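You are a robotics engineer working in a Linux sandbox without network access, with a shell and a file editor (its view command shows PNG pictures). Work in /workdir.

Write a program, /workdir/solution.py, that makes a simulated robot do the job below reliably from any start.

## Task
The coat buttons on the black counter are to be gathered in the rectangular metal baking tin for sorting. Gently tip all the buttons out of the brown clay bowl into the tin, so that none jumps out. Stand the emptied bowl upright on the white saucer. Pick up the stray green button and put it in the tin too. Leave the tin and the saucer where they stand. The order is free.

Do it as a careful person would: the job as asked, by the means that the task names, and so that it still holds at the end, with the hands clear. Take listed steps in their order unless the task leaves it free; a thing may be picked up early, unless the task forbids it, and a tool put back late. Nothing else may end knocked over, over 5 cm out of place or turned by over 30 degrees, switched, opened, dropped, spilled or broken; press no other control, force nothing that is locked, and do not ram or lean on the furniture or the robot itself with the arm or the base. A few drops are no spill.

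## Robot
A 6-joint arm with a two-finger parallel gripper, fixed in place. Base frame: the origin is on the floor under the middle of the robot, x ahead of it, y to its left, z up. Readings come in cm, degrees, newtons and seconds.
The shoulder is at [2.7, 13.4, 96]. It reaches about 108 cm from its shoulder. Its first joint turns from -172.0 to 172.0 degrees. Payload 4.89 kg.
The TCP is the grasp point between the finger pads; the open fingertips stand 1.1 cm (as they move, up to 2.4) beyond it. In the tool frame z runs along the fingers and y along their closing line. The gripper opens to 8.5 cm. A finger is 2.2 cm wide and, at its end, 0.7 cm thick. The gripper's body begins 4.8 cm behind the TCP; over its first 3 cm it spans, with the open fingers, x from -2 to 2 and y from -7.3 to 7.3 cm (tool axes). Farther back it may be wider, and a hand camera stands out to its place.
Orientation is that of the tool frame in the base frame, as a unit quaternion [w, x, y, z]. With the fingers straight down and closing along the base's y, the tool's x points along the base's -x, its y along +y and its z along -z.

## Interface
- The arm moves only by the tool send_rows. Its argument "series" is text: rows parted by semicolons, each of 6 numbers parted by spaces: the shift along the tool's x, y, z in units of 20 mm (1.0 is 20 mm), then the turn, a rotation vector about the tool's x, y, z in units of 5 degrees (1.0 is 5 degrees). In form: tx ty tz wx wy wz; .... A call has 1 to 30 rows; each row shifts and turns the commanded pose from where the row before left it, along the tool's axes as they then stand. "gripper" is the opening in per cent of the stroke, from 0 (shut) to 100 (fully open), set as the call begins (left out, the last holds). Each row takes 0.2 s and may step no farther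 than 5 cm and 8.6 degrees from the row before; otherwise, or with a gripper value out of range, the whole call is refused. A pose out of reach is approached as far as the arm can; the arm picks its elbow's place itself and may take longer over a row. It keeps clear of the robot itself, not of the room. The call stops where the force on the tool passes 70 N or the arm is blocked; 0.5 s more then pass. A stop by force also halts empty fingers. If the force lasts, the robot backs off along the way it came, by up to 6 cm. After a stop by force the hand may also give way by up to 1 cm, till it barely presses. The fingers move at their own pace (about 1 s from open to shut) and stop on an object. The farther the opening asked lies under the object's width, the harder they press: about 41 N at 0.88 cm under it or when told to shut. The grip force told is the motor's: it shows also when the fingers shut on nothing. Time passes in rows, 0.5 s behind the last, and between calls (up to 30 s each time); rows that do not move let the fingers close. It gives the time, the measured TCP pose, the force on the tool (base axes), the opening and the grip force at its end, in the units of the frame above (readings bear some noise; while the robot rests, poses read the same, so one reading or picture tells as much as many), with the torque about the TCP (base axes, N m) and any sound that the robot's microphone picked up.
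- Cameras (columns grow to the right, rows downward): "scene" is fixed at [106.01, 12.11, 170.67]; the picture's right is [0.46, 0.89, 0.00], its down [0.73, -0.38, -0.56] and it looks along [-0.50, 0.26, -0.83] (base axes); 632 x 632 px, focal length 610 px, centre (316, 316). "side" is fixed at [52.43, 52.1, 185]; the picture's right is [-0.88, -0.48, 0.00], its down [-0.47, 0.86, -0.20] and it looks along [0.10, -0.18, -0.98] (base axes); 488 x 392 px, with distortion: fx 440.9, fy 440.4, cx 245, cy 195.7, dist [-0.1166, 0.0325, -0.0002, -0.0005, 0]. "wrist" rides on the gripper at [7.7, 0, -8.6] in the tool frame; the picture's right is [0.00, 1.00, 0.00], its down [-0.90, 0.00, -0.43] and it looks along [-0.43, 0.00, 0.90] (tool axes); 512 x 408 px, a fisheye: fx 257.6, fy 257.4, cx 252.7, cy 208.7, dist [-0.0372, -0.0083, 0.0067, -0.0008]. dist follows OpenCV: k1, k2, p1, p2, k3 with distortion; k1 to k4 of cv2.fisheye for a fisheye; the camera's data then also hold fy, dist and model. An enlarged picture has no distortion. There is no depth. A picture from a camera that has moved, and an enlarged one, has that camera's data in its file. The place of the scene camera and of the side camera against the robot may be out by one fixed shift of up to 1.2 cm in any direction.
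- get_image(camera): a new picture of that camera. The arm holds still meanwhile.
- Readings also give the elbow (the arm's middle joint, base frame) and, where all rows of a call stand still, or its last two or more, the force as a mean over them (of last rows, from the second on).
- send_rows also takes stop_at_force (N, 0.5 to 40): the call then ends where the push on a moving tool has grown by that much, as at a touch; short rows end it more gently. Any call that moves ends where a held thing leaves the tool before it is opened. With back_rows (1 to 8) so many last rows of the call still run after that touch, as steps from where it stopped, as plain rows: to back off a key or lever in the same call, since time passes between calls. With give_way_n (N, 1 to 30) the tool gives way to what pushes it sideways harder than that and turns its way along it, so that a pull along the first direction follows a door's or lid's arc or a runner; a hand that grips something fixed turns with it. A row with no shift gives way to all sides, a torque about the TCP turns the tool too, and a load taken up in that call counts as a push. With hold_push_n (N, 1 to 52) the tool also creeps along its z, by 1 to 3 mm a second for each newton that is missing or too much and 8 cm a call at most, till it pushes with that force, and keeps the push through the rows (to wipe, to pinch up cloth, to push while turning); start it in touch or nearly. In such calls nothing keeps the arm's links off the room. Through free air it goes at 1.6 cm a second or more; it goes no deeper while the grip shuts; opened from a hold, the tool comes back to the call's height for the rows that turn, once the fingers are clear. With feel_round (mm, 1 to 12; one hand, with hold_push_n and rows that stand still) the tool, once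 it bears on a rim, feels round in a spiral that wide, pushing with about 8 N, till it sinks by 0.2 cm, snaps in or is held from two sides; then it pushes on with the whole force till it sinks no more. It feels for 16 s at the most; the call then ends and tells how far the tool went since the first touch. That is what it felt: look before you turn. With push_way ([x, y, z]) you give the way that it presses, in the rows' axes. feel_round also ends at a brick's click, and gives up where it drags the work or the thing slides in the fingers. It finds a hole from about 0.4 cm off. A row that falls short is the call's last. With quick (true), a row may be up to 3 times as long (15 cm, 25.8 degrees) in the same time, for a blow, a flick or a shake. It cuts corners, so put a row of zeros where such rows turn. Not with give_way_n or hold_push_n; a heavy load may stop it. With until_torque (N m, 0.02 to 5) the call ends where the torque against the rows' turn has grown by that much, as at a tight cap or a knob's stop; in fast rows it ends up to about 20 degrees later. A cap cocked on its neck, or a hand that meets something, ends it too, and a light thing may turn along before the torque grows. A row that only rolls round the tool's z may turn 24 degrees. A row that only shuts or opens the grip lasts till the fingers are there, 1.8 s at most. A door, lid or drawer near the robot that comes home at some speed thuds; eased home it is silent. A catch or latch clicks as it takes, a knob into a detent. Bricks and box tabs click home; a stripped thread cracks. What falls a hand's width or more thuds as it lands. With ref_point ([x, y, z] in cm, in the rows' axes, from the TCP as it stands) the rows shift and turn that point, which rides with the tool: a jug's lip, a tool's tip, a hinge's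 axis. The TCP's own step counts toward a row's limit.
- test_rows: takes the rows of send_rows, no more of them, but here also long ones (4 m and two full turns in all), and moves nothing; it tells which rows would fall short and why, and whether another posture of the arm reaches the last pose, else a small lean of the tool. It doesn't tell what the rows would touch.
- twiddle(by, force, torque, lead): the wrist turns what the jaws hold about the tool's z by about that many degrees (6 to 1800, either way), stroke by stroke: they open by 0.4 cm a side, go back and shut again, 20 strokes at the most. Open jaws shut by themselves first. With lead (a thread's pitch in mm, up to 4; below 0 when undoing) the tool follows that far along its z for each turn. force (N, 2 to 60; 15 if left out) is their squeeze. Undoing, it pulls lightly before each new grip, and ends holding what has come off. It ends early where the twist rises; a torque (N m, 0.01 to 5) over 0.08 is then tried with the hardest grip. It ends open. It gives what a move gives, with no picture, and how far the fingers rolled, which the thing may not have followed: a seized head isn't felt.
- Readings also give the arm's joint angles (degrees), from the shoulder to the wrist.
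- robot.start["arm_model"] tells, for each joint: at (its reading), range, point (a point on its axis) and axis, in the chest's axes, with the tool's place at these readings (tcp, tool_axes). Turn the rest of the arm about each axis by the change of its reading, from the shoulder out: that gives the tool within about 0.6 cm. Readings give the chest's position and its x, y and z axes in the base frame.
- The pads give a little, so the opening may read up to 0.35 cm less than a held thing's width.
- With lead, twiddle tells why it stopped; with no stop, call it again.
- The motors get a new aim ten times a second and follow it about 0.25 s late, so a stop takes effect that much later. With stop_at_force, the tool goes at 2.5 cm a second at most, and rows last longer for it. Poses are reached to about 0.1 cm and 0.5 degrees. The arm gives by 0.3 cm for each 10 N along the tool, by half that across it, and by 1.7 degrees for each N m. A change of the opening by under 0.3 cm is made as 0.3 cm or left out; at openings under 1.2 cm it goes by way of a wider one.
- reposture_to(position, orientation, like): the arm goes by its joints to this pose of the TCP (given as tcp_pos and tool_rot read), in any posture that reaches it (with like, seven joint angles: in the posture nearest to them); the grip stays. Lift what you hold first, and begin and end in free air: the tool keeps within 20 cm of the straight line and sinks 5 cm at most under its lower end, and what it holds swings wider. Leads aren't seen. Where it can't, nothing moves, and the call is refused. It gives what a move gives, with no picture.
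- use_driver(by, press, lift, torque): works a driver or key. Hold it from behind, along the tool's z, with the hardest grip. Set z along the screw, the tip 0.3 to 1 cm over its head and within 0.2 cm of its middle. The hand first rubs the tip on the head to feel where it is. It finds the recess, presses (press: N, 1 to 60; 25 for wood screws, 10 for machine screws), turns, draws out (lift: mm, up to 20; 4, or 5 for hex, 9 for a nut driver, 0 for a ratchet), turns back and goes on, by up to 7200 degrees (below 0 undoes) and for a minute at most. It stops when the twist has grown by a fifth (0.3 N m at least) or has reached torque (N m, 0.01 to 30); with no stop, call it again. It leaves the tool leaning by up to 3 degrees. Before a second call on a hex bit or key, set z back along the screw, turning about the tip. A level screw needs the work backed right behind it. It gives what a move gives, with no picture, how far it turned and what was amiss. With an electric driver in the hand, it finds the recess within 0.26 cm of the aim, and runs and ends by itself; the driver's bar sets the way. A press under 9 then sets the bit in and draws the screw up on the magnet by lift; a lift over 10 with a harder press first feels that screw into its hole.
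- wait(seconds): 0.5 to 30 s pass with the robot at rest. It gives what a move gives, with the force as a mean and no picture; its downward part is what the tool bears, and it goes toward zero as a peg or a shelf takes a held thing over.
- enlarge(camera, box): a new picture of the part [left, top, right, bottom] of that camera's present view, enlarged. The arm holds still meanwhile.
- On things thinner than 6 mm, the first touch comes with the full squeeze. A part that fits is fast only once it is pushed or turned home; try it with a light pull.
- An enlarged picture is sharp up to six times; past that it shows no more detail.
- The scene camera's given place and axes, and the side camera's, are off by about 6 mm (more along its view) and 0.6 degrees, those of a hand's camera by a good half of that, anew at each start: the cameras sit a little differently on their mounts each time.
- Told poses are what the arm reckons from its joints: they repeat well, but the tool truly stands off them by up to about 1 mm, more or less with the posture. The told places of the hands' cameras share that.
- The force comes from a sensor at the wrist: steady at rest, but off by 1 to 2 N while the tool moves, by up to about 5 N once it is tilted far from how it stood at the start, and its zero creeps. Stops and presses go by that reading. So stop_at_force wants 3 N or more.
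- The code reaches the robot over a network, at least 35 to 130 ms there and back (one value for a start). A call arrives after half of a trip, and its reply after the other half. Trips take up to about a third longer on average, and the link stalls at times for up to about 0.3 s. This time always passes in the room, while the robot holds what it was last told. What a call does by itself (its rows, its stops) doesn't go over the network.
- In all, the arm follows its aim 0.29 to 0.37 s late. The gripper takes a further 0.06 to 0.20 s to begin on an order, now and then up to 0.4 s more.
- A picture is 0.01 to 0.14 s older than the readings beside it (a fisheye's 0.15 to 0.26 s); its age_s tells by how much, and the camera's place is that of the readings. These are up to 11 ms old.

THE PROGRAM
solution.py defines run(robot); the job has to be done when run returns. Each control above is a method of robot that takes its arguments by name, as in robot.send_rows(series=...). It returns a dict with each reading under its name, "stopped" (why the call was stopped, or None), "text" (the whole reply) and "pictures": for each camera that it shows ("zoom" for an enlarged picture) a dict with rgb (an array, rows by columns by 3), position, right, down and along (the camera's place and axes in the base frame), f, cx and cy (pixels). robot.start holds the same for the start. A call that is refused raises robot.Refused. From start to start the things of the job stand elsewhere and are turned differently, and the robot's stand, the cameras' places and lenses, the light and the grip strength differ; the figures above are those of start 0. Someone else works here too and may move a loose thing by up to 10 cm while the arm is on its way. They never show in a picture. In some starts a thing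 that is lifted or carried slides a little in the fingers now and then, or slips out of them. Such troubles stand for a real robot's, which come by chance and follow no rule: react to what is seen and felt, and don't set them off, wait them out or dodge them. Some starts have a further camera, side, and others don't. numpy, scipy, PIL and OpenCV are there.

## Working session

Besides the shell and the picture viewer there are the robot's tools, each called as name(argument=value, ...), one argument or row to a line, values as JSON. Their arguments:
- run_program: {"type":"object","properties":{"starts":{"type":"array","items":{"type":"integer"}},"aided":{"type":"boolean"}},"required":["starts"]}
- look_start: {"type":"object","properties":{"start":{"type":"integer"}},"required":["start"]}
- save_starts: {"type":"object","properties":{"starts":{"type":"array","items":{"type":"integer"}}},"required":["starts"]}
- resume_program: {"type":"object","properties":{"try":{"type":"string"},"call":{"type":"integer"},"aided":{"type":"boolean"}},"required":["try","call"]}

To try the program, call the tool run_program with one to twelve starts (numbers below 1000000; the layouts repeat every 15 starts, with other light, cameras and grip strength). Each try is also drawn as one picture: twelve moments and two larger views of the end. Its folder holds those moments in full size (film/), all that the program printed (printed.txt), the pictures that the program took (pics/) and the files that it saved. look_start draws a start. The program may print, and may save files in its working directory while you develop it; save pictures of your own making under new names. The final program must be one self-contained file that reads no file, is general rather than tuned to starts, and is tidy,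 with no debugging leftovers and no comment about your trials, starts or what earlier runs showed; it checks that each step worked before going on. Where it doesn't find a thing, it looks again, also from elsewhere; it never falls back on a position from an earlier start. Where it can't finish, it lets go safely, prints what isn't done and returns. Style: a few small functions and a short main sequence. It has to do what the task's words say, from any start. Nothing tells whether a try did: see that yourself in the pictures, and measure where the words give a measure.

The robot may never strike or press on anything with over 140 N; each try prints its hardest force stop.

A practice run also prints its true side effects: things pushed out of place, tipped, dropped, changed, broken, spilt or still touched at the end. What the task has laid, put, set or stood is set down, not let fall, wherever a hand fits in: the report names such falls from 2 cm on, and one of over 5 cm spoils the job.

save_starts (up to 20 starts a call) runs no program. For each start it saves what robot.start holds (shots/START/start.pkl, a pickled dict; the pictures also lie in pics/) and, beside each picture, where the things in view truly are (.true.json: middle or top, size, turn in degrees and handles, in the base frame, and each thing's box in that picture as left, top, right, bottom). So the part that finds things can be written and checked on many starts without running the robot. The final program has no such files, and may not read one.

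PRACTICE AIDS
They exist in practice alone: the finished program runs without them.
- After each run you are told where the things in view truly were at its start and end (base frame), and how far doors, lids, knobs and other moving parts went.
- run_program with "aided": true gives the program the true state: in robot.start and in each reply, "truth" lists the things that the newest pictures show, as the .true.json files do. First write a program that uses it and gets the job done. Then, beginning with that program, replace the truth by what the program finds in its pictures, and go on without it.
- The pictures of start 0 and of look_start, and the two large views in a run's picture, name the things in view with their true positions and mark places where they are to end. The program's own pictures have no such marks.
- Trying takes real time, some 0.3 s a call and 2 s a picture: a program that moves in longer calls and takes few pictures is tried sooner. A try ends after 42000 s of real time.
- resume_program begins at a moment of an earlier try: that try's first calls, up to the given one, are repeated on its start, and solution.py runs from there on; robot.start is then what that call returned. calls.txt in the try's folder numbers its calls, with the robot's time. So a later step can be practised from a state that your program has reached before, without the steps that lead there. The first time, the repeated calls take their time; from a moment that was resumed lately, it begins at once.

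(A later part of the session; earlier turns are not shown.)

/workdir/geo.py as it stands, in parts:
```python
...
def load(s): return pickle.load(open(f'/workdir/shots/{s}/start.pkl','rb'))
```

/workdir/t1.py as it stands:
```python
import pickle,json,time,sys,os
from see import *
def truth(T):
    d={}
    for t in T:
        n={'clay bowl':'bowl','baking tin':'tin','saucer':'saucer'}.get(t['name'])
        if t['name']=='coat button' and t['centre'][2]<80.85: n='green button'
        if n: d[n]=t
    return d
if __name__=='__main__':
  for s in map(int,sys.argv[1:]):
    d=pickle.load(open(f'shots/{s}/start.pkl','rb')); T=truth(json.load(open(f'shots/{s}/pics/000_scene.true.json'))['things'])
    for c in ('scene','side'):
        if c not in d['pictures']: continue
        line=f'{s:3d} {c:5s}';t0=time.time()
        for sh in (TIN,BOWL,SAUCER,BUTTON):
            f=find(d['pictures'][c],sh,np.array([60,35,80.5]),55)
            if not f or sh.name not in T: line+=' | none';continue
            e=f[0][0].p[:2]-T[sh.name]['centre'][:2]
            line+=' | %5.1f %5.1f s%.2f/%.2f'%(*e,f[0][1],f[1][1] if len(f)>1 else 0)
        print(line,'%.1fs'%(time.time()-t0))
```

```bash
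cd /workdir && ls && cat main.py
```

```text
ana1.py
body1.py
body2.py
geo.py
lib0.py
main.py
mont.py
pics
runs
see.py
shots
solution.py
start0
summ.py
t1.py
t2.py
t3.py
t4.py
t5.py
t6.py
t7.py
t8.py
"""Gather the coat buttons in the baking tin and stand the emptied bowl on the saucer.

Lengths are in cm, angles in degrees. A thing's pose has its origin under its middle, at its foot.
Things are found by fitting their outlines to the pictures; heights are confirmed by touch.
"""
from collections import namedtuple

import cv2
import numpy as np
from scipy.ndimage import gaussian_filter1d, map_coordinates, maximum_filter
from scipy.optimize import least_squares
from scipy.spatial.transform import Rotation

UP = np.array([0.0, 0.0, 1.0])
COUNTER = 80.5                               # nominal height of the counter
SHOULDER = np.array([6.0, 0.0, 96.0])        # where the arm's first two axes meet
ARM_REACH = 80.3                             # shoulder to wrist, with the elbow still bent
BOWL_LIP = np.array([6.2, 0.0, 5.4])
BOWL_HEEL = np.array([3.2, 0.0, 0.0])
BOWL_SLANT = 29.0                            # the wall's angle from the vertical
TIN_FLOOR = 0.4
CARRY = 6.5                                  # a height that clears the tin and the bowl
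PINCH_GAP = 3.7                              # opening before a grasp


class Trouble(Exception):
    """A step did not work; the job looks again and goes on from what it sees."""


# ---------------------------------------------------------------- geometry

class Pose(namedtuple("Pose", "p R")):
    def __matmul__(self, other):
        return Pose(self.place(other.p), self.R @ other.R)

    def place(self, points):
        return self.p + np.asarray(points) @ self.R.T

    def local(self, points):
        return (points - self.p) @ self.R

    def inverse(self):
        return Pose(-self.p @ self.R, self.R.T)

    def shifted(self, by):
        return Pose(self.p + by, self.R)


def turn(x=0.0, y=0.0, z=0.0):
    return Rotation.from_rotvec([x, y, z], degrees=True).as_matrix()


def toward(angle):
    return turn(z=angle)[:, 0]


def heading(point):
    return np.degrees(np.arctan2(point[1] - SHOULDER[1], point[0] - SHOULDER[0]))


def apart(a, b):
    return np.linalg.norm((a - b)[..., :2], axis=-1)


def downward(yaw, lean):
    """Fingers down and leaning out along yaw, closing across it, the camera on the near side."""
    return turn(z=yaw) @ turn(y=180 - lean)


def fingertip(opening):
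    """How far the fingertips stand beyond the TCP; they swing on an arc."""
    return np.sqrt(5.715 ** 2 - (opening / 2 - 0.49) ** 2) - 3.3


def in_reach(pose):
    wrist = pose.place([0, 0, -24.2])
    side = toward(heading(wrist) - np.degrees(np.arcsin(13.4 / apart(wrist, SHOULDER))) + 90)
    link = np.cross(pose.R[:, 2], side)
    return np.linalg.norm(wrist - 13.4 * side - 10 * link / np.linalg.norm(link) - SHOULDER) < ARM_REACH


# ---------------------------------------------------------------- seeing

def whiteness(rgb):
    return 10 * np.sqrt(np.maximum(2 * rgb.min(-1) - rgb.max(-1), 0) + 10) - 32


def redness(rgb):
    return np.clip(rgb[..., 0] - rgb[..., 1:].max(-1), 0, 60)


def greenness(rgb):
    return np.maximum(rgb[..., 1] - rgb[..., ::2].max(-1), 0)


class Shape:
    """A rounded rectangle or circle at some height, repeated at each of its middles.

    Its colour measure is over `least` inside it and falls by `step` across its edge;
    `grain` is the distance over which that edge is looked for.
    """

    def __init__(self, name, size, corner, height, colour, least, step, grain, middles=((0, 0),)):
        self.name, self.corner, self.height = name, corner, height
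        self.colour, self.least, self.step, self.grain = colour, least, step, grain
        self.core = np.array(size) / 2 - corner
        self.yaws = range(0, 180, 4) if size[0] > size[1] else [0]
        angles = np.linspace(0, 2 * np.pi, 2001) + 1e-6
        ring = np.c_[np.cos(angles), np.sin(angles)]
        ring = np.sign(ring) * self.core + corner * ring
        along = np.r_[0, np.cumsum(np.linalg.norm(np.diff(ring, axis=0), axis=1))]
        ring = np.transpose([np.interp(np.arange(96) / 96 * along[-1], along, c) for c in ring.T])
        out = np.c_[(ring - ring.clip(-self.core, self.core)) / corner, np.zeros(96)]
        self.normals = np.vstack([out for _ in middles])
        self.points = np.vstack([np.c_[ring + m, np.full(96, height)] for m in middles])
        self.inner = np.vstack([np.c_[ring * s + m, np.full(96, height)] for m in middles for s in (0.3, 0.55, 0.8)])

    def outside(self, pose, points):
        """The level distance of points from the outline, negative inside it."""
        beyond = np.abs(pose.local(points)[..., :2]) - self.core
        return np.linalg.norm(np.maximum(beyond, 0), axis=-1) + np.minimum(beyond.max(-1), 0) - self.corner


TIN = Shape("tin", (31.2, 21.2), 2.5, 4.0, whiteness, 25, 10, 1.5)
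BOWL = Shape("bowl", (12.3, 12.3), 6.15, 5.35, redness, 12, 8, 1.0)
SAUCER = Shape("saucer", (11.2, 11.2), 5.6, 1.3, whiteness, 50, 25, 1.0)
BUTTON = Shape("green button", (2.2, 2.2), 1.1, 0.3, greenness, 10, 8, 0.5)


class View:
    """A picture with its camera's model; `free` marks the pixels that may show the counter."""

    def __init__(self, picture):
        self.camera = picture
        self.pose = Pose(np.array(picture["position"]), np.transpose([picture[k] for k in ("right", "down", "along")]))
        self.rgb = cv2.GaussianBlur(picture["rgb"].astype(np.float32), (0, 0), 0.7)
        self.free = np.zeros(self.rgb.shape[:2], np.uint8)
        self.free[2:-2, 2:-2] = 1
        if picture.get("model") == "fisheye":
            rows, cols = np.indices(self.free.shape)
            self.free[np.hypot(cols - picture["cx"], rows - picture["cy"]) > 0.97 * picture["f"]] = 0

    def project(self, points):
        camera = self.camera
        x, y, z = np.moveaxis(self.pose.local(points), -1, 0)
        r = np.hypot(x, y) + 1e-9
        k = camera.get("dist", np.zeros(4))
        if camera.get("model") == "fisheye":
            t = np.minimum(np.arctan2(r, z), 1.5)
            s = t * np.polyval([k[3], k[2], k[1], k[0], 1], t * t) / r
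        else:
            t = np.tan(np.minimum(np.arctan2(r, z), 1.0))
            s = t * np.polyval([k[1], k[0], 1], t * t) / r
        return np.stack([camera["cx"] + camera["f"] * s * x, camera["cy"] + camera.get("fy", camera["f"]) * s * y], -1)

    def hide(self, points):
        """Leave out what the hull of these points covers."""
        hull = cv2.convexHull(self.project(points).astype(np.int32))
        cv2.fillConvexPoly(self.free, hull, 0)
        cv2.polylines(self.free, [hull], True, 0, 7)

    def shows(self, pixels):
        return sample(self.free, pixels, 0) > 0


def sample(image, pixels, order=1):
    return map_coordinates(image, [pixels[..., 1], pixels[..., 0]], order=order, mode="nearest")


def candidates(view, shape, centre, span, count):
    """The poses within span of centre where the edges in a view from above best match the outline."""
    cell = shape.grain / 3
    half = int(apart(shape.points, 0).max() / cell) + 2
    ticks = np.arange(-int(span / cell) - half, int(span / cell) + half + 1) * cell
    pixels = view.project(centre + np.stack(np.broadcast_arrays(ticks[None], ticks[:, None], shape.height), -1))
    top = cv2.GaussianBlur(sample(shape.colour(view.rgb), pixels), (0, 0), 1.2)
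    slope = np.dstack(np.gradient(np.maximum(top, shape.least / 3))[::-1]) * view.shows(pixels)[..., None]
    slope = (slope / (np.linalg.norm(slope, axis=2, keepdims=True) + shape.step / 4)).astype(np.float32)
    matches = []
    for yaw in shape.yaws:
        cols, rows = np.rint((shape.points @ turn(z=-yaw))[:, :2] / cell).astype(int).T + half
        stencil = np.zeros((2 * half + 1, 2 * half + 1, 2), np.float32)
        np.add.at(stencil, (rows, cols), -(shape.normals @ turn(z=-yaw))[:, :2])
        matches.append(cv2.matchTemplate(slope, stencil, cv2.TM_CCORR))
    best, which = np.max(matches, 0), np.argmax(matches, 0)
    peaks = np.argwhere((best == maximum_filter(best, half)) & (best > 0.12 * len(shape.points)))
    return [Pose(centre + [ticks[j + half], ticks[i + half], 0], turn(z=shape.yaws[which[i, j]]))
            for i, j in sorted(peaks, key=lambda ij: -best[tuple(ij)])[:count]]


def fit(view, shape, start, slack):
    """Draw the outline onto the picture's edges; slack is the likely change (shift, then turn).

    Returns the pose and a score from 0 to 1 for how well edge and colour agree with it.
    """
    def moved(x):
        return Pose(start.p + x[:3] * slack[:3], turn(*x[3:] * slack[3:]) @ start.R)

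    def misses(x):
        return np.sum((view.project(moved(x).place(shape.points)) - edge) * out, axis=1)[good] / tolerance

    image, x, each = shape.colour(view.rgb), np.zeros(6), np.arange(len(shape.points))
    for reach in (1.0, 0.6, 0.4):
        pose = moved(x)
        pixels = view.project(pose.place(shape.points))
        along = (view.project(pose.place(shape.points + 0.1 * np.cross(UP, shape.normals))) - pixels) / 0.1
        out = along[:, ::-1] * [-1, 1] / (np.linalg.norm(along, axis=1, keepdims=True) + 1e-9)
        grain = shape.grain * np.median(np.linalg.norm(along, axis=1))
        width, tolerance = max(reach * grain, 1.5), 0.12 * grain + 0.4
        steps = np.arange(-int(3 * width) - 6, int(3 * width) + 7) / 2
        profile = sample(image, pixels[:, None] + steps[:, None] * out[:, None])
        fall = -gaussian_filter1d(profile, 1.5, axis=1, order=1) * np.exp(-0.5 * (steps / width) ** 2)
        k = np.argmax(fall, axis=1).clip(6, len(steps) - 7)
        edge = pixels + steps[k, None] * out
        shown = view.shows(pixels) & view.shows(edge)
        good = shown & (profile[each, k - 6] - profile[each, k + 6] > shape.step)
        x = least_squares(lambda x: np.r_[misses(x), x], x, loss="cauchy", max_nfev=20).x
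    inner = view.project(moved(x).place(shape.inner))
    inner = inner[view.shows(inner)]
    filled = np.sum(sample(image, inner) > shape.least) / max(len(inner), 1)
    return moved(x), filled * np.sum(np.abs(misses(x)) < 1.5) / max(shown.sum(), 0.45 * len(each))


def find(view, shape, centre, span, count=3):
    """The fits of a thing standing at centre's height and within span of it, the best first."""
    slack = np.array([5, 5, 0.3 * shape.grain, 0, 0, 10 * (len(shape.yaws) > 1)])
    fits = []
    for start in candidates(view, shape, centre, span, count):
        pose, score = fit(view, shape, start, slack)
        ray = pose.p + shape.height * UP - view.pose.p
        if abs(pose.p[2] - centre[2]) < 2.5:
            fits.append((pose.shifted(ray * (centre[2] - pose.p[2]) / ray[2]), score))
    return sorted(fits, key=lambda f: -f[1])


def camera_offset(picture, hand, opening):
    """How far the hand camera sits off its told place (tool axes), by the light sides of the finger pads."""
    pads = Shape("pads", (0.5, 3.5), 0.05, 0, whiteness, 20, 10, 0.25, [(s * (opening / 2 + 0.33), 0) for s in (-1, 1)])
    face = Pose(np.array([1.1, 0, fingertip(opening) - 1.85]), np.roll(np.eye(3), 1, axis=0))
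    view = View(picture)
    view.pose = (hand @ face).inverse() @ view.pose
    fits = [fit(view, pads, start, np.array([1, 1, 1, 0, 0, 0]))
            for depth in (-0.5, 0, 0.5) for start in candidates(view, pads, depth * UP, 1.6, 1)]
    pose, score = max(fits, key=lambda f: f[1], default=(None, 0))
    return -face.R @ pose.p if score > 0.6 else None
```

```bash
cd /workdir && cat lib0.py && echo ------- && cat body2.py && echo ------- && cat t8.py && echo ---- && cat mont.py && echo ---- && cat ana1.py
```

```text
import numpy as np, cv2, pickle
from scipy.spatial.transform import Rotation as Rot
def rot_of(q): return Rot.from_quat([q[1],q[2],q[3],q[0]]).as_matrix()
def rv(v): return Rot.from_rotvec(np.radians(v)).as_matrix()
def unit(v): v=np.asarray(v,float); return v/np.linalg.norm(v)
def frame(z,x):
    z=unit(z); x=unit(np.asarray(x,float)-np.dot(x,z)*z); return np.column_stack([x,np.cross(z,x),z])
def az(a): return np.array([np.cos(np.radians(a)),np.sin(np.radians(a)),0])
UP=np.array([0,0,1.])
class Arm:
    def __init__(s,robot): s.r=robot; s.take(robot.start)
    def take(s,rep):
        s.last=rep; s.p=np.array(rep['tcp_pos']); s.R=rot_of(rep['tool_rot']); return rep
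    def move(s,poses,step=3.,turn=6.,hold=0,**kw):
        rows=[];p,R=s.p,s.R
        for q,S in poses:
            q=np.asarray(q,float)
            w=Rot.from_matrix(R.T@S).as_rotvec(degrees=True)
            n=max(1,int(np.ceil(max(np.linalg.norm(q-p)/step,np.linalg.norm(w)/turn))))
            for i in range(n):
                Ri=R@rv(w*i/n); rows.append(np.r_[Ri.T@(q-p)/n/2,w/n/5])
            p,R=q,S
        rows+=[np.zeros(6)]*hold
        for i in range(0,len(rows),30):
            rep=s.take(s.r.send_rows(series=';'.join(' '.join('%.5f'%v for v in r) for r in rows[i:i+30]),**kw))
            if rep['stopped']: break
        print('move',np.round(p,2),'->',s.p,'err deg %.2f'%np.degrees(Rot.from_matrix(R.T@s.R).magnitude()),rep['stopped'],rep['wrist_force'],rep['moment'],rep['gripper_width'],rep['joint angles'],rep['time_s'],list(rep.get('pictures',{})))
        return rep
    def grip(s,pc):
        rep=s.take(s.r.send_rows(series='0 0 0 0 0 0',gripper=pc)); print('grip',pc,rep['gripper_width'],rep['finger_force'],rep['wrist_force'],rep['moment'],s.p,rep['time_s']); return rep
-------

class Log:
    def __init__(s,r): s.r=r; s.start=r.start; s.Refused=r.Refused; s.log=[('start',{},r.start)]
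    def __getattr__(s,n):
        def f(**k):
            rep=getattr(s.r,n)(**k); s.log.append((n,k,rep)); return rep
        return f
def rz(a): return rv([0,0,a])
def heading(p): return np.degrees(np.arctan2(p[1],p[0]-6))
def overreach(p,R):
    w=np.asarray(p)-24.2*R[:,2]-np.array([6,0,96.])
    h=np.hypot(w[0],w[1]); a=np.degrees(np.arctan2(w[1],w[0])-np.arcsin(13.4/h))
    n=az(a+90); l=unit(np.cross(n,R[:,2]))*-1
    return np.linalg.norm(w-13.4*n-10*l)
def down(p,yaw,lean=0):
    return rv(-lean*az(heading(p)+80))@frame(-UP,-az(yaw))
def run(robot):
    robot=Log(robot)
    a=Arm(robot)
    T={}
    for t in robot.start['truth']: T.setdefault(t['name'],[]).append(t)
    Z=80.5
    b=np.array(T['clay bowl'][0]['centre']);b[2]=Z
    tin=np.array(T['baking tin'][0]['centre']);tin[2]=Z
    sa=np.array(T['saucer'][0]['centre']);sa[2]=Z
    g=np.array(min(T['coat button'],key=lambda t:t['centre'][2])['centre']);g[2]=Z
    out=[]
    def shot(c='wrist'):
        r=robot.get_image(camera=c); out.append(r)
    yaw=heading(g)-8
    for lean in range(0,45,2):
        R=down(g,yaw,lean)
        if overreach(g+8*UP,R)<80.5: break
    print('lean',lean,overreach(g+8*UP,R))
    tip=lambda w: 2.4-5.7+np.sqrt(5.715**2-(w/2-.49)**2)
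    def at(h,w): return g+h*UP-R@np.array([0.8*(lean>3),0,tip(w)])
    m=(tin+sa+b)/3; h=heading(m)
    a.move([(m-10*az(h)+UP*34,down(m,h,12))]); shot()
    a.move([(at(10,4.5),R)],gripper=52); shot()
    a.move([(at(3,4.5),R)]); shot()
    a.move([(at(1,4.5),R)])
    a.move([(at(-1,4.5),R)],step=0.1,stop_at_force=4)
    print('tip z',(a.p+R@np.array([1.1*(lean>3),0,tip(4.5)]))[2])
    a.move([(a.p+0.25*UP,R)])
    a.grip(0); shot()
    a.move([(a.p+8*UP,R)]); shot()
    spot=tin+az(45)*5
    S=down(spot,heading(spot)-8,lean)
    a.move([(spot+11*UP,S),(spot+4*UP,S)])
    a.move([(spot+1*UP,S)],step=0.1,stop_at_force=4)
    a.move([(a.p+0.15*UP,S)])
    a.grip(45); shot()
    a.move([(a.p+12*UP,S)]); shot()
    # bowl
    W=np.radians(29)
    zt=np.array([np.sin(W),0,-np.cos(W)])
    GR=frame(zt,[0,-1,0]); GP=np.array([-5.9,0,5.4])+0.3*zt
    def hand(c,B): return c+B@GP,B@GR
    B=rz(heading(b)-8)
    p,R=hand(b,B)
    a.move([(p+14*UP,R)],gripper=40); shot()
    a.move([(p-5*R[:,2],R)]); shot()
    a.move([(p,R)],step=0.5,stop_at_force=8)
    a.grip(0); shot()
    a.move([hand(b+6*UP,B)],step=1,hold=2); shot()
    h=heading(tin)
    def pour(tilt,lift,yaw):
        B=rz(yaw)@rv([0,tilt,0]); lip=np.array([6.1,0,5.4])
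        low=min((B@lip)[2],(B@np.array([3.2,0,0]))[2])
        c=tin-2*az(yaw)-B@lip; c[2]=Z+lift-low
        return hand(c,B)
    y=-45+.55*(h-57)
    a.move([pour(25,6,y+20)],step=2,turn=5);shot()
    a.move([pour(40,4,y),pour(55,2,y)],step=1,turn=4);shot()
    for t in (85,105):
        a.move([pour(t,1.4,y)],step=1,turn=1.5,hold=2);shot()
    a.move([pour(105,6,y),pour(80,6,y),pour(55,6,y),pour(25,6,y+20)],step=2,turn=5);shot()
    B=rz(heading(sa)-8)
    a.move([hand(sa+6*UP,B)],step=2,turn=5);shot()
    a.move([hand(sa+2*UP,B)],step=1);shot()
    a.move([hand(sa-1*UP,B)],step=.15,stop_at_force=4);shot()
    a.grip(35)
    a.move([(a.p-6*a.R[:,2],a.R),(a.p-6*a.R[:,2]+10*UP,a.R)],step=1.5);shot()
    pickle.dump(robot.log,open('log.pkl','wb'))
-------
import pickle,glob
from main import *
import main
from t1 import truth
E=[]
for f in sorted(glob.glob('runs/004*/log.pkl')):
    L=pickle.load(open(f,'rb')); P=[dict(L[i-1][2],**r) for i,(n,k,r) in enumerate(L) if n=='get_image']; T=truth(L[0][2]['truth'])
    H=lambda r:Pose(np.array(r['tcp_pos']),Rotation.from_quat(np.roll(r['tool_rot'],-1)).as_matrix())
    offs=[camera_offset(r['pictures']['wrist'],H(r),r['gripper_width']) for r in [L[0][2]]+[P[i] for i in (0,1,2,6,7)]]
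    print(f[9:-8],*[None if o is None else o.round(2) for o in offs])
    off=np.median([o for o in offs if o is not None],0)
    line='      '
    for i,sh in ((0,TIN),(6,TIN),(0,SAUCER),(7,BOWL),(8,BOWL),(1,BUTTON),(2,BUTTON)):
        v=View(P[i]['pictures']['wrist']); v.pose=v.pose.shifted(H(P[i]).R@off); c=np.r_[T[sh.name]['centre'][:2],80.5]
        p,s=find(v,sh,c,12)[0]; q,_=fit(v,sh,p,np.array([5,5,5,0,0,5*(sh is TIN)]))
        e=(H(P[i]).R.T@(p.p-c))[:2]; E.append(np.r_[e,q.p[2]-80.5])
        line+='|%5.2f %5.2f s%.2f %5.2f'%(*e,s,q.p[2]-80.5)
    print(line)
E=np.reshape(E,(-1,7,3));print(E.mean(0).round(2).tolist(),E.std(0).round(2).tolist())
----
import sys,glob,cv2,numpy as np
def mont(files,out,cols=4,w=480,h=384):
    ims=[]
    for f in files:
        x=cv2.imread(f); s=min(w/x.shape[1],h/x.shape[0]); x=cv2.resize(x,None,fx=s,fy=s,interpolation=cv2.INTER_AREA)
        im=np.zeros((h,w,3),np.uint8); im[:x.shape[0],:x.shape[1]]=x[:h,:w]; cv2.putText(im,f.split('/')[-1][:-4],(3,16),0,.55,(0,255,255),2); ims.append(im)
    while len(ims)%cols: ims.append(ims[0]*0)
    cv2.imwrite(out,np.vstack([np.hstack(ims[i:i+cols]) for i in range(0,len(ims),cols)]))
if __name__=='__main__': mont(sys.argv[1:],'/tmp/m.png')
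----
import pickle,glob,sys,numpy as np
from lib0 import *
for f in sorted(glob.glob(sys.argv[1]+'*/log.pkl')):
    L=pickle.load(open(f,'rb')); print(f); prev=None; pos={}
    for i,(n,k,r) in enumerate(L):
        if 'tcp_pos' not in r: continue
        T=r.get('truth',[]); p=np.array(r['tcp_pos']);R=rot_of(r['tool_rot'])
        if r['finger_force']>10:
            name='clay bowl' if r['gripper_width']<1.2 else 'coat button'
            c=[t for t in T if t['name']==name]
            if c:
                t=min(c,key=lambda t:np.linalg.norm(t['centre']-p)); q=R.T@(t['centre']-p)
                if prev is None or np.linalg.norm(q-prev)>.2: print('  ',i,n,r['time_s'],name,q.round(2),t['tilt'],r['gripper_width'],r['finger_force']); prev=q
    print('   end',[(t['centre'],t['tilt']) for t in T if t['name']=='clay bowl'])
```

```bash
cd /workdir && ls runs/ runs/004_start3 runs/004_start3/pics && cat t1.py | head -30 && python -c "
import pickle
L=pickle.load(open('runs/004_start3/log.pkl','rb'))
for t in L[0][2]['truth']: print(t)
print(L[1][2]['text'])
print({k:v for k,v in L[2][2].items() if k not in('pictures','truth')})
print({k:v for k,v in L[2][2]['pictures']['wrist'].items() if k!='rgb'})
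"
```

```text
runs/:
002_start0
003_start0
004_start1
004_start12
004_start13
004_start2
004_start3
004_start4
004_start5
004_start7

runs/004_start3:
calls.txt
film
film.png
log.pkl
pics
printed.txt
solution.py

runs/004_start3/pics:
000_scene.json
000_scene.png
000_side.json
000_side.png
000_wrist.json
000_wrist.png
002_wrist.json
002_wrist.png
005_wrist.json
005_wrist.png
007_wrist.json
007_wrist.png
013_wrist.json
013_wrist.png
015_wrist.json
015_wrist.png
022_wrist.json
022_wrist.png
024_wrist.json
024_wrist.png
027_wrist.json
027_wrist.png
029_wrist.json
029_wrist.png
033_wrist.json
033_wrist.png
035_wrist.json
035_wrist.png
038_wrist.json
038_wrist.png
040_wrist.json
040_wrist.png
043_wrist.json
043_wrist.png
045_wrist.json
045_wrist.png
048_wrist.json
048_wrist.png
051_wrist.json
051_wrist.png
053_wrist.json
053_wrist.png
056_wrist.json
056_wrist.png
059_wrist.json
059_wrist.png
import pickle,json,time,sys,os
from see import *
def truth(T):
    d={}
    for t in T:
        n={'clay bowl':'bowl','baking tin':'tin','saucer':'saucer'}.get(t['name'])
        if t['name']=='coat button' and t['centre'][2]<80.85: n='green button'
        if n: d[n]=t
    return d
if __name__=='__main__':
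  for s in map(int,sys.argv[1:]):
    d=pickle.load(open(f'shots/{s}/start.pkl','rb')); T=truth(json.load(open(f'shots/{s}/pics/000_scene.true.json'))['things'])
    for c in ('scene','side'):
        if c not in d['pictures']: continue
        line=f'{s:3d} {c:5s}';t0=time.time()
        for sh in (TIN,BOWL,SAUCER,BUTTON):
            f=find(d['pictures'][c],sh,np.array([60,35,80.5]),55)
            if not f or sh.name not in T: line+=' | none';continue
            e=f[0][0].p[:2]-T[sh.name]['centre'][:2]
            line+=' | %5.1f %5.1f s%.2f/%.2f'%(*e,f[0][1],f[1][1] if len(f)>1 else 0)
        print(line,'%.1fs'%(time.time()-t0))
{'name': 'clay bowl', 'centre': [76.4, 16.9, 83.2], 'size': [12.4, 11.8, 5.4], 'yaw': -157.0, 'tilt': 0, 'foot_top_z': [80.5, 85.9]}
{'name': 'baking tin', 'centre': [41.8, 51.8, 82.5], 'size': [30.0, 20.0, 4.0], 'yaw': 139.0, 'tilt': 0, 'foot_top_z': [80.5, 84.5]}
{'name': 'coat button', 'centre': [78.0, 17.0, 81.1], 'size': [2.2, 2.2, 0.4], 'yaw': -157.0, 'tilt': 0, 'foot_top_z': [80.9, 81.3]}
{'name': 'coat button', 'centre': [75.2, 15.9, 81.1], 'size': [2.2, 2.2, 0.4], 'yaw': -157.0, 'tilt': 0, 'foot_top_z': [80.9, 81.3]}
{'name': 'coat button', 'centre': [75.7, 18.7, 81.1], 'size': [2.2, 2.2, 0.4], 'yaw': -157.0, 'tilt': 0, 'foot_top_z': [80.9, 81.3]}
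{'name': 'saucer', 'centre': [65.5, 32.5, 81.2], 'size': [11.0, 10.5, 1.4], 'yaw': 136.0, 'tilt': 0, 'foot_top_z': [80.5, 81.9]}
{'name': 'coat button', 'centre': [93.0, 26.5, 80.7], 'size': [2.2, 2.2, 0.4], 'yaw': -89.0, 'tilt': 0, 'foot_top_z': [80.5, 80.9]}
time_s: 1.9
tcp_pos: [52.7, 28.52, 114.57]
tool_rot: [0.103, -0.269, 0.958, 0.008]
wrist_force: [-0.7, -1.2, -0.3]
moment: [0.16, -0.09, 0.04]
gripper_width: 8.52
finger_force: 0.0
joint angles: [17.0, -1.2, 0.0, 94.6, 105.3, 89.5, -14.3]
elbow: [4.89, 0.41, 138.5]
joints allow a turn about the tool's z of: [190.0, -160.0]
chest position: [0.01, 0.01, 96.0]
chest axes: [[1.0, 0.0, 0.0], [0.0, 1.0, 0.0], [0.0, 0.0, 1.0]]
{'stopped': None, 'text': 'taken', 'taken': ''}
{'position': array([ 44.65,  24.05, 121.37]), 'right': array([-0.5159,  0.8558, -0.0399]), 'down': array([0.6694, 0.4317, 0.6047]), 'along': array([ 0.5347,  0.2852, -0.7955]), 'f': 257.6, 'cx': 252.7, 'cy': 208.7, 'fy': 257.4, 'dist': array([-0.0372, -0.0083,  0.0067, -0.0008]), 'model': 'fisheye', 'age_s': 0.206}
```

View /workdir/start0/pics/000_scene.png

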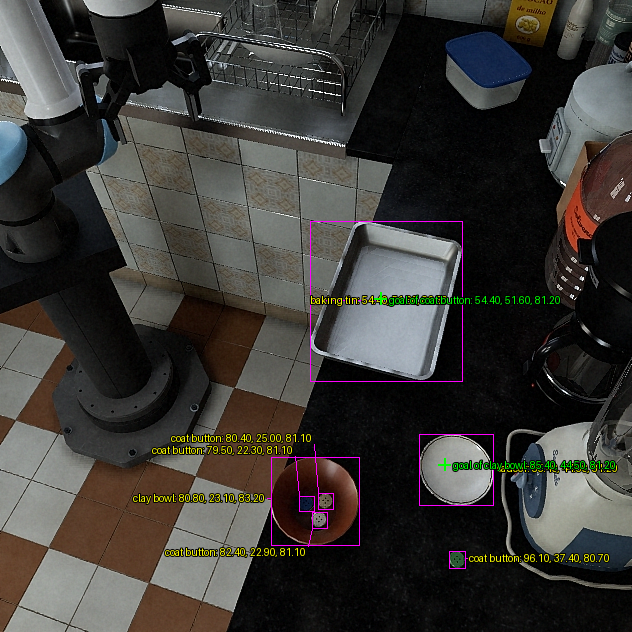

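```bash
cd /workdir && python mont.py runs/004_start3/pics/*wrist.png
```

```text
(no output)
```

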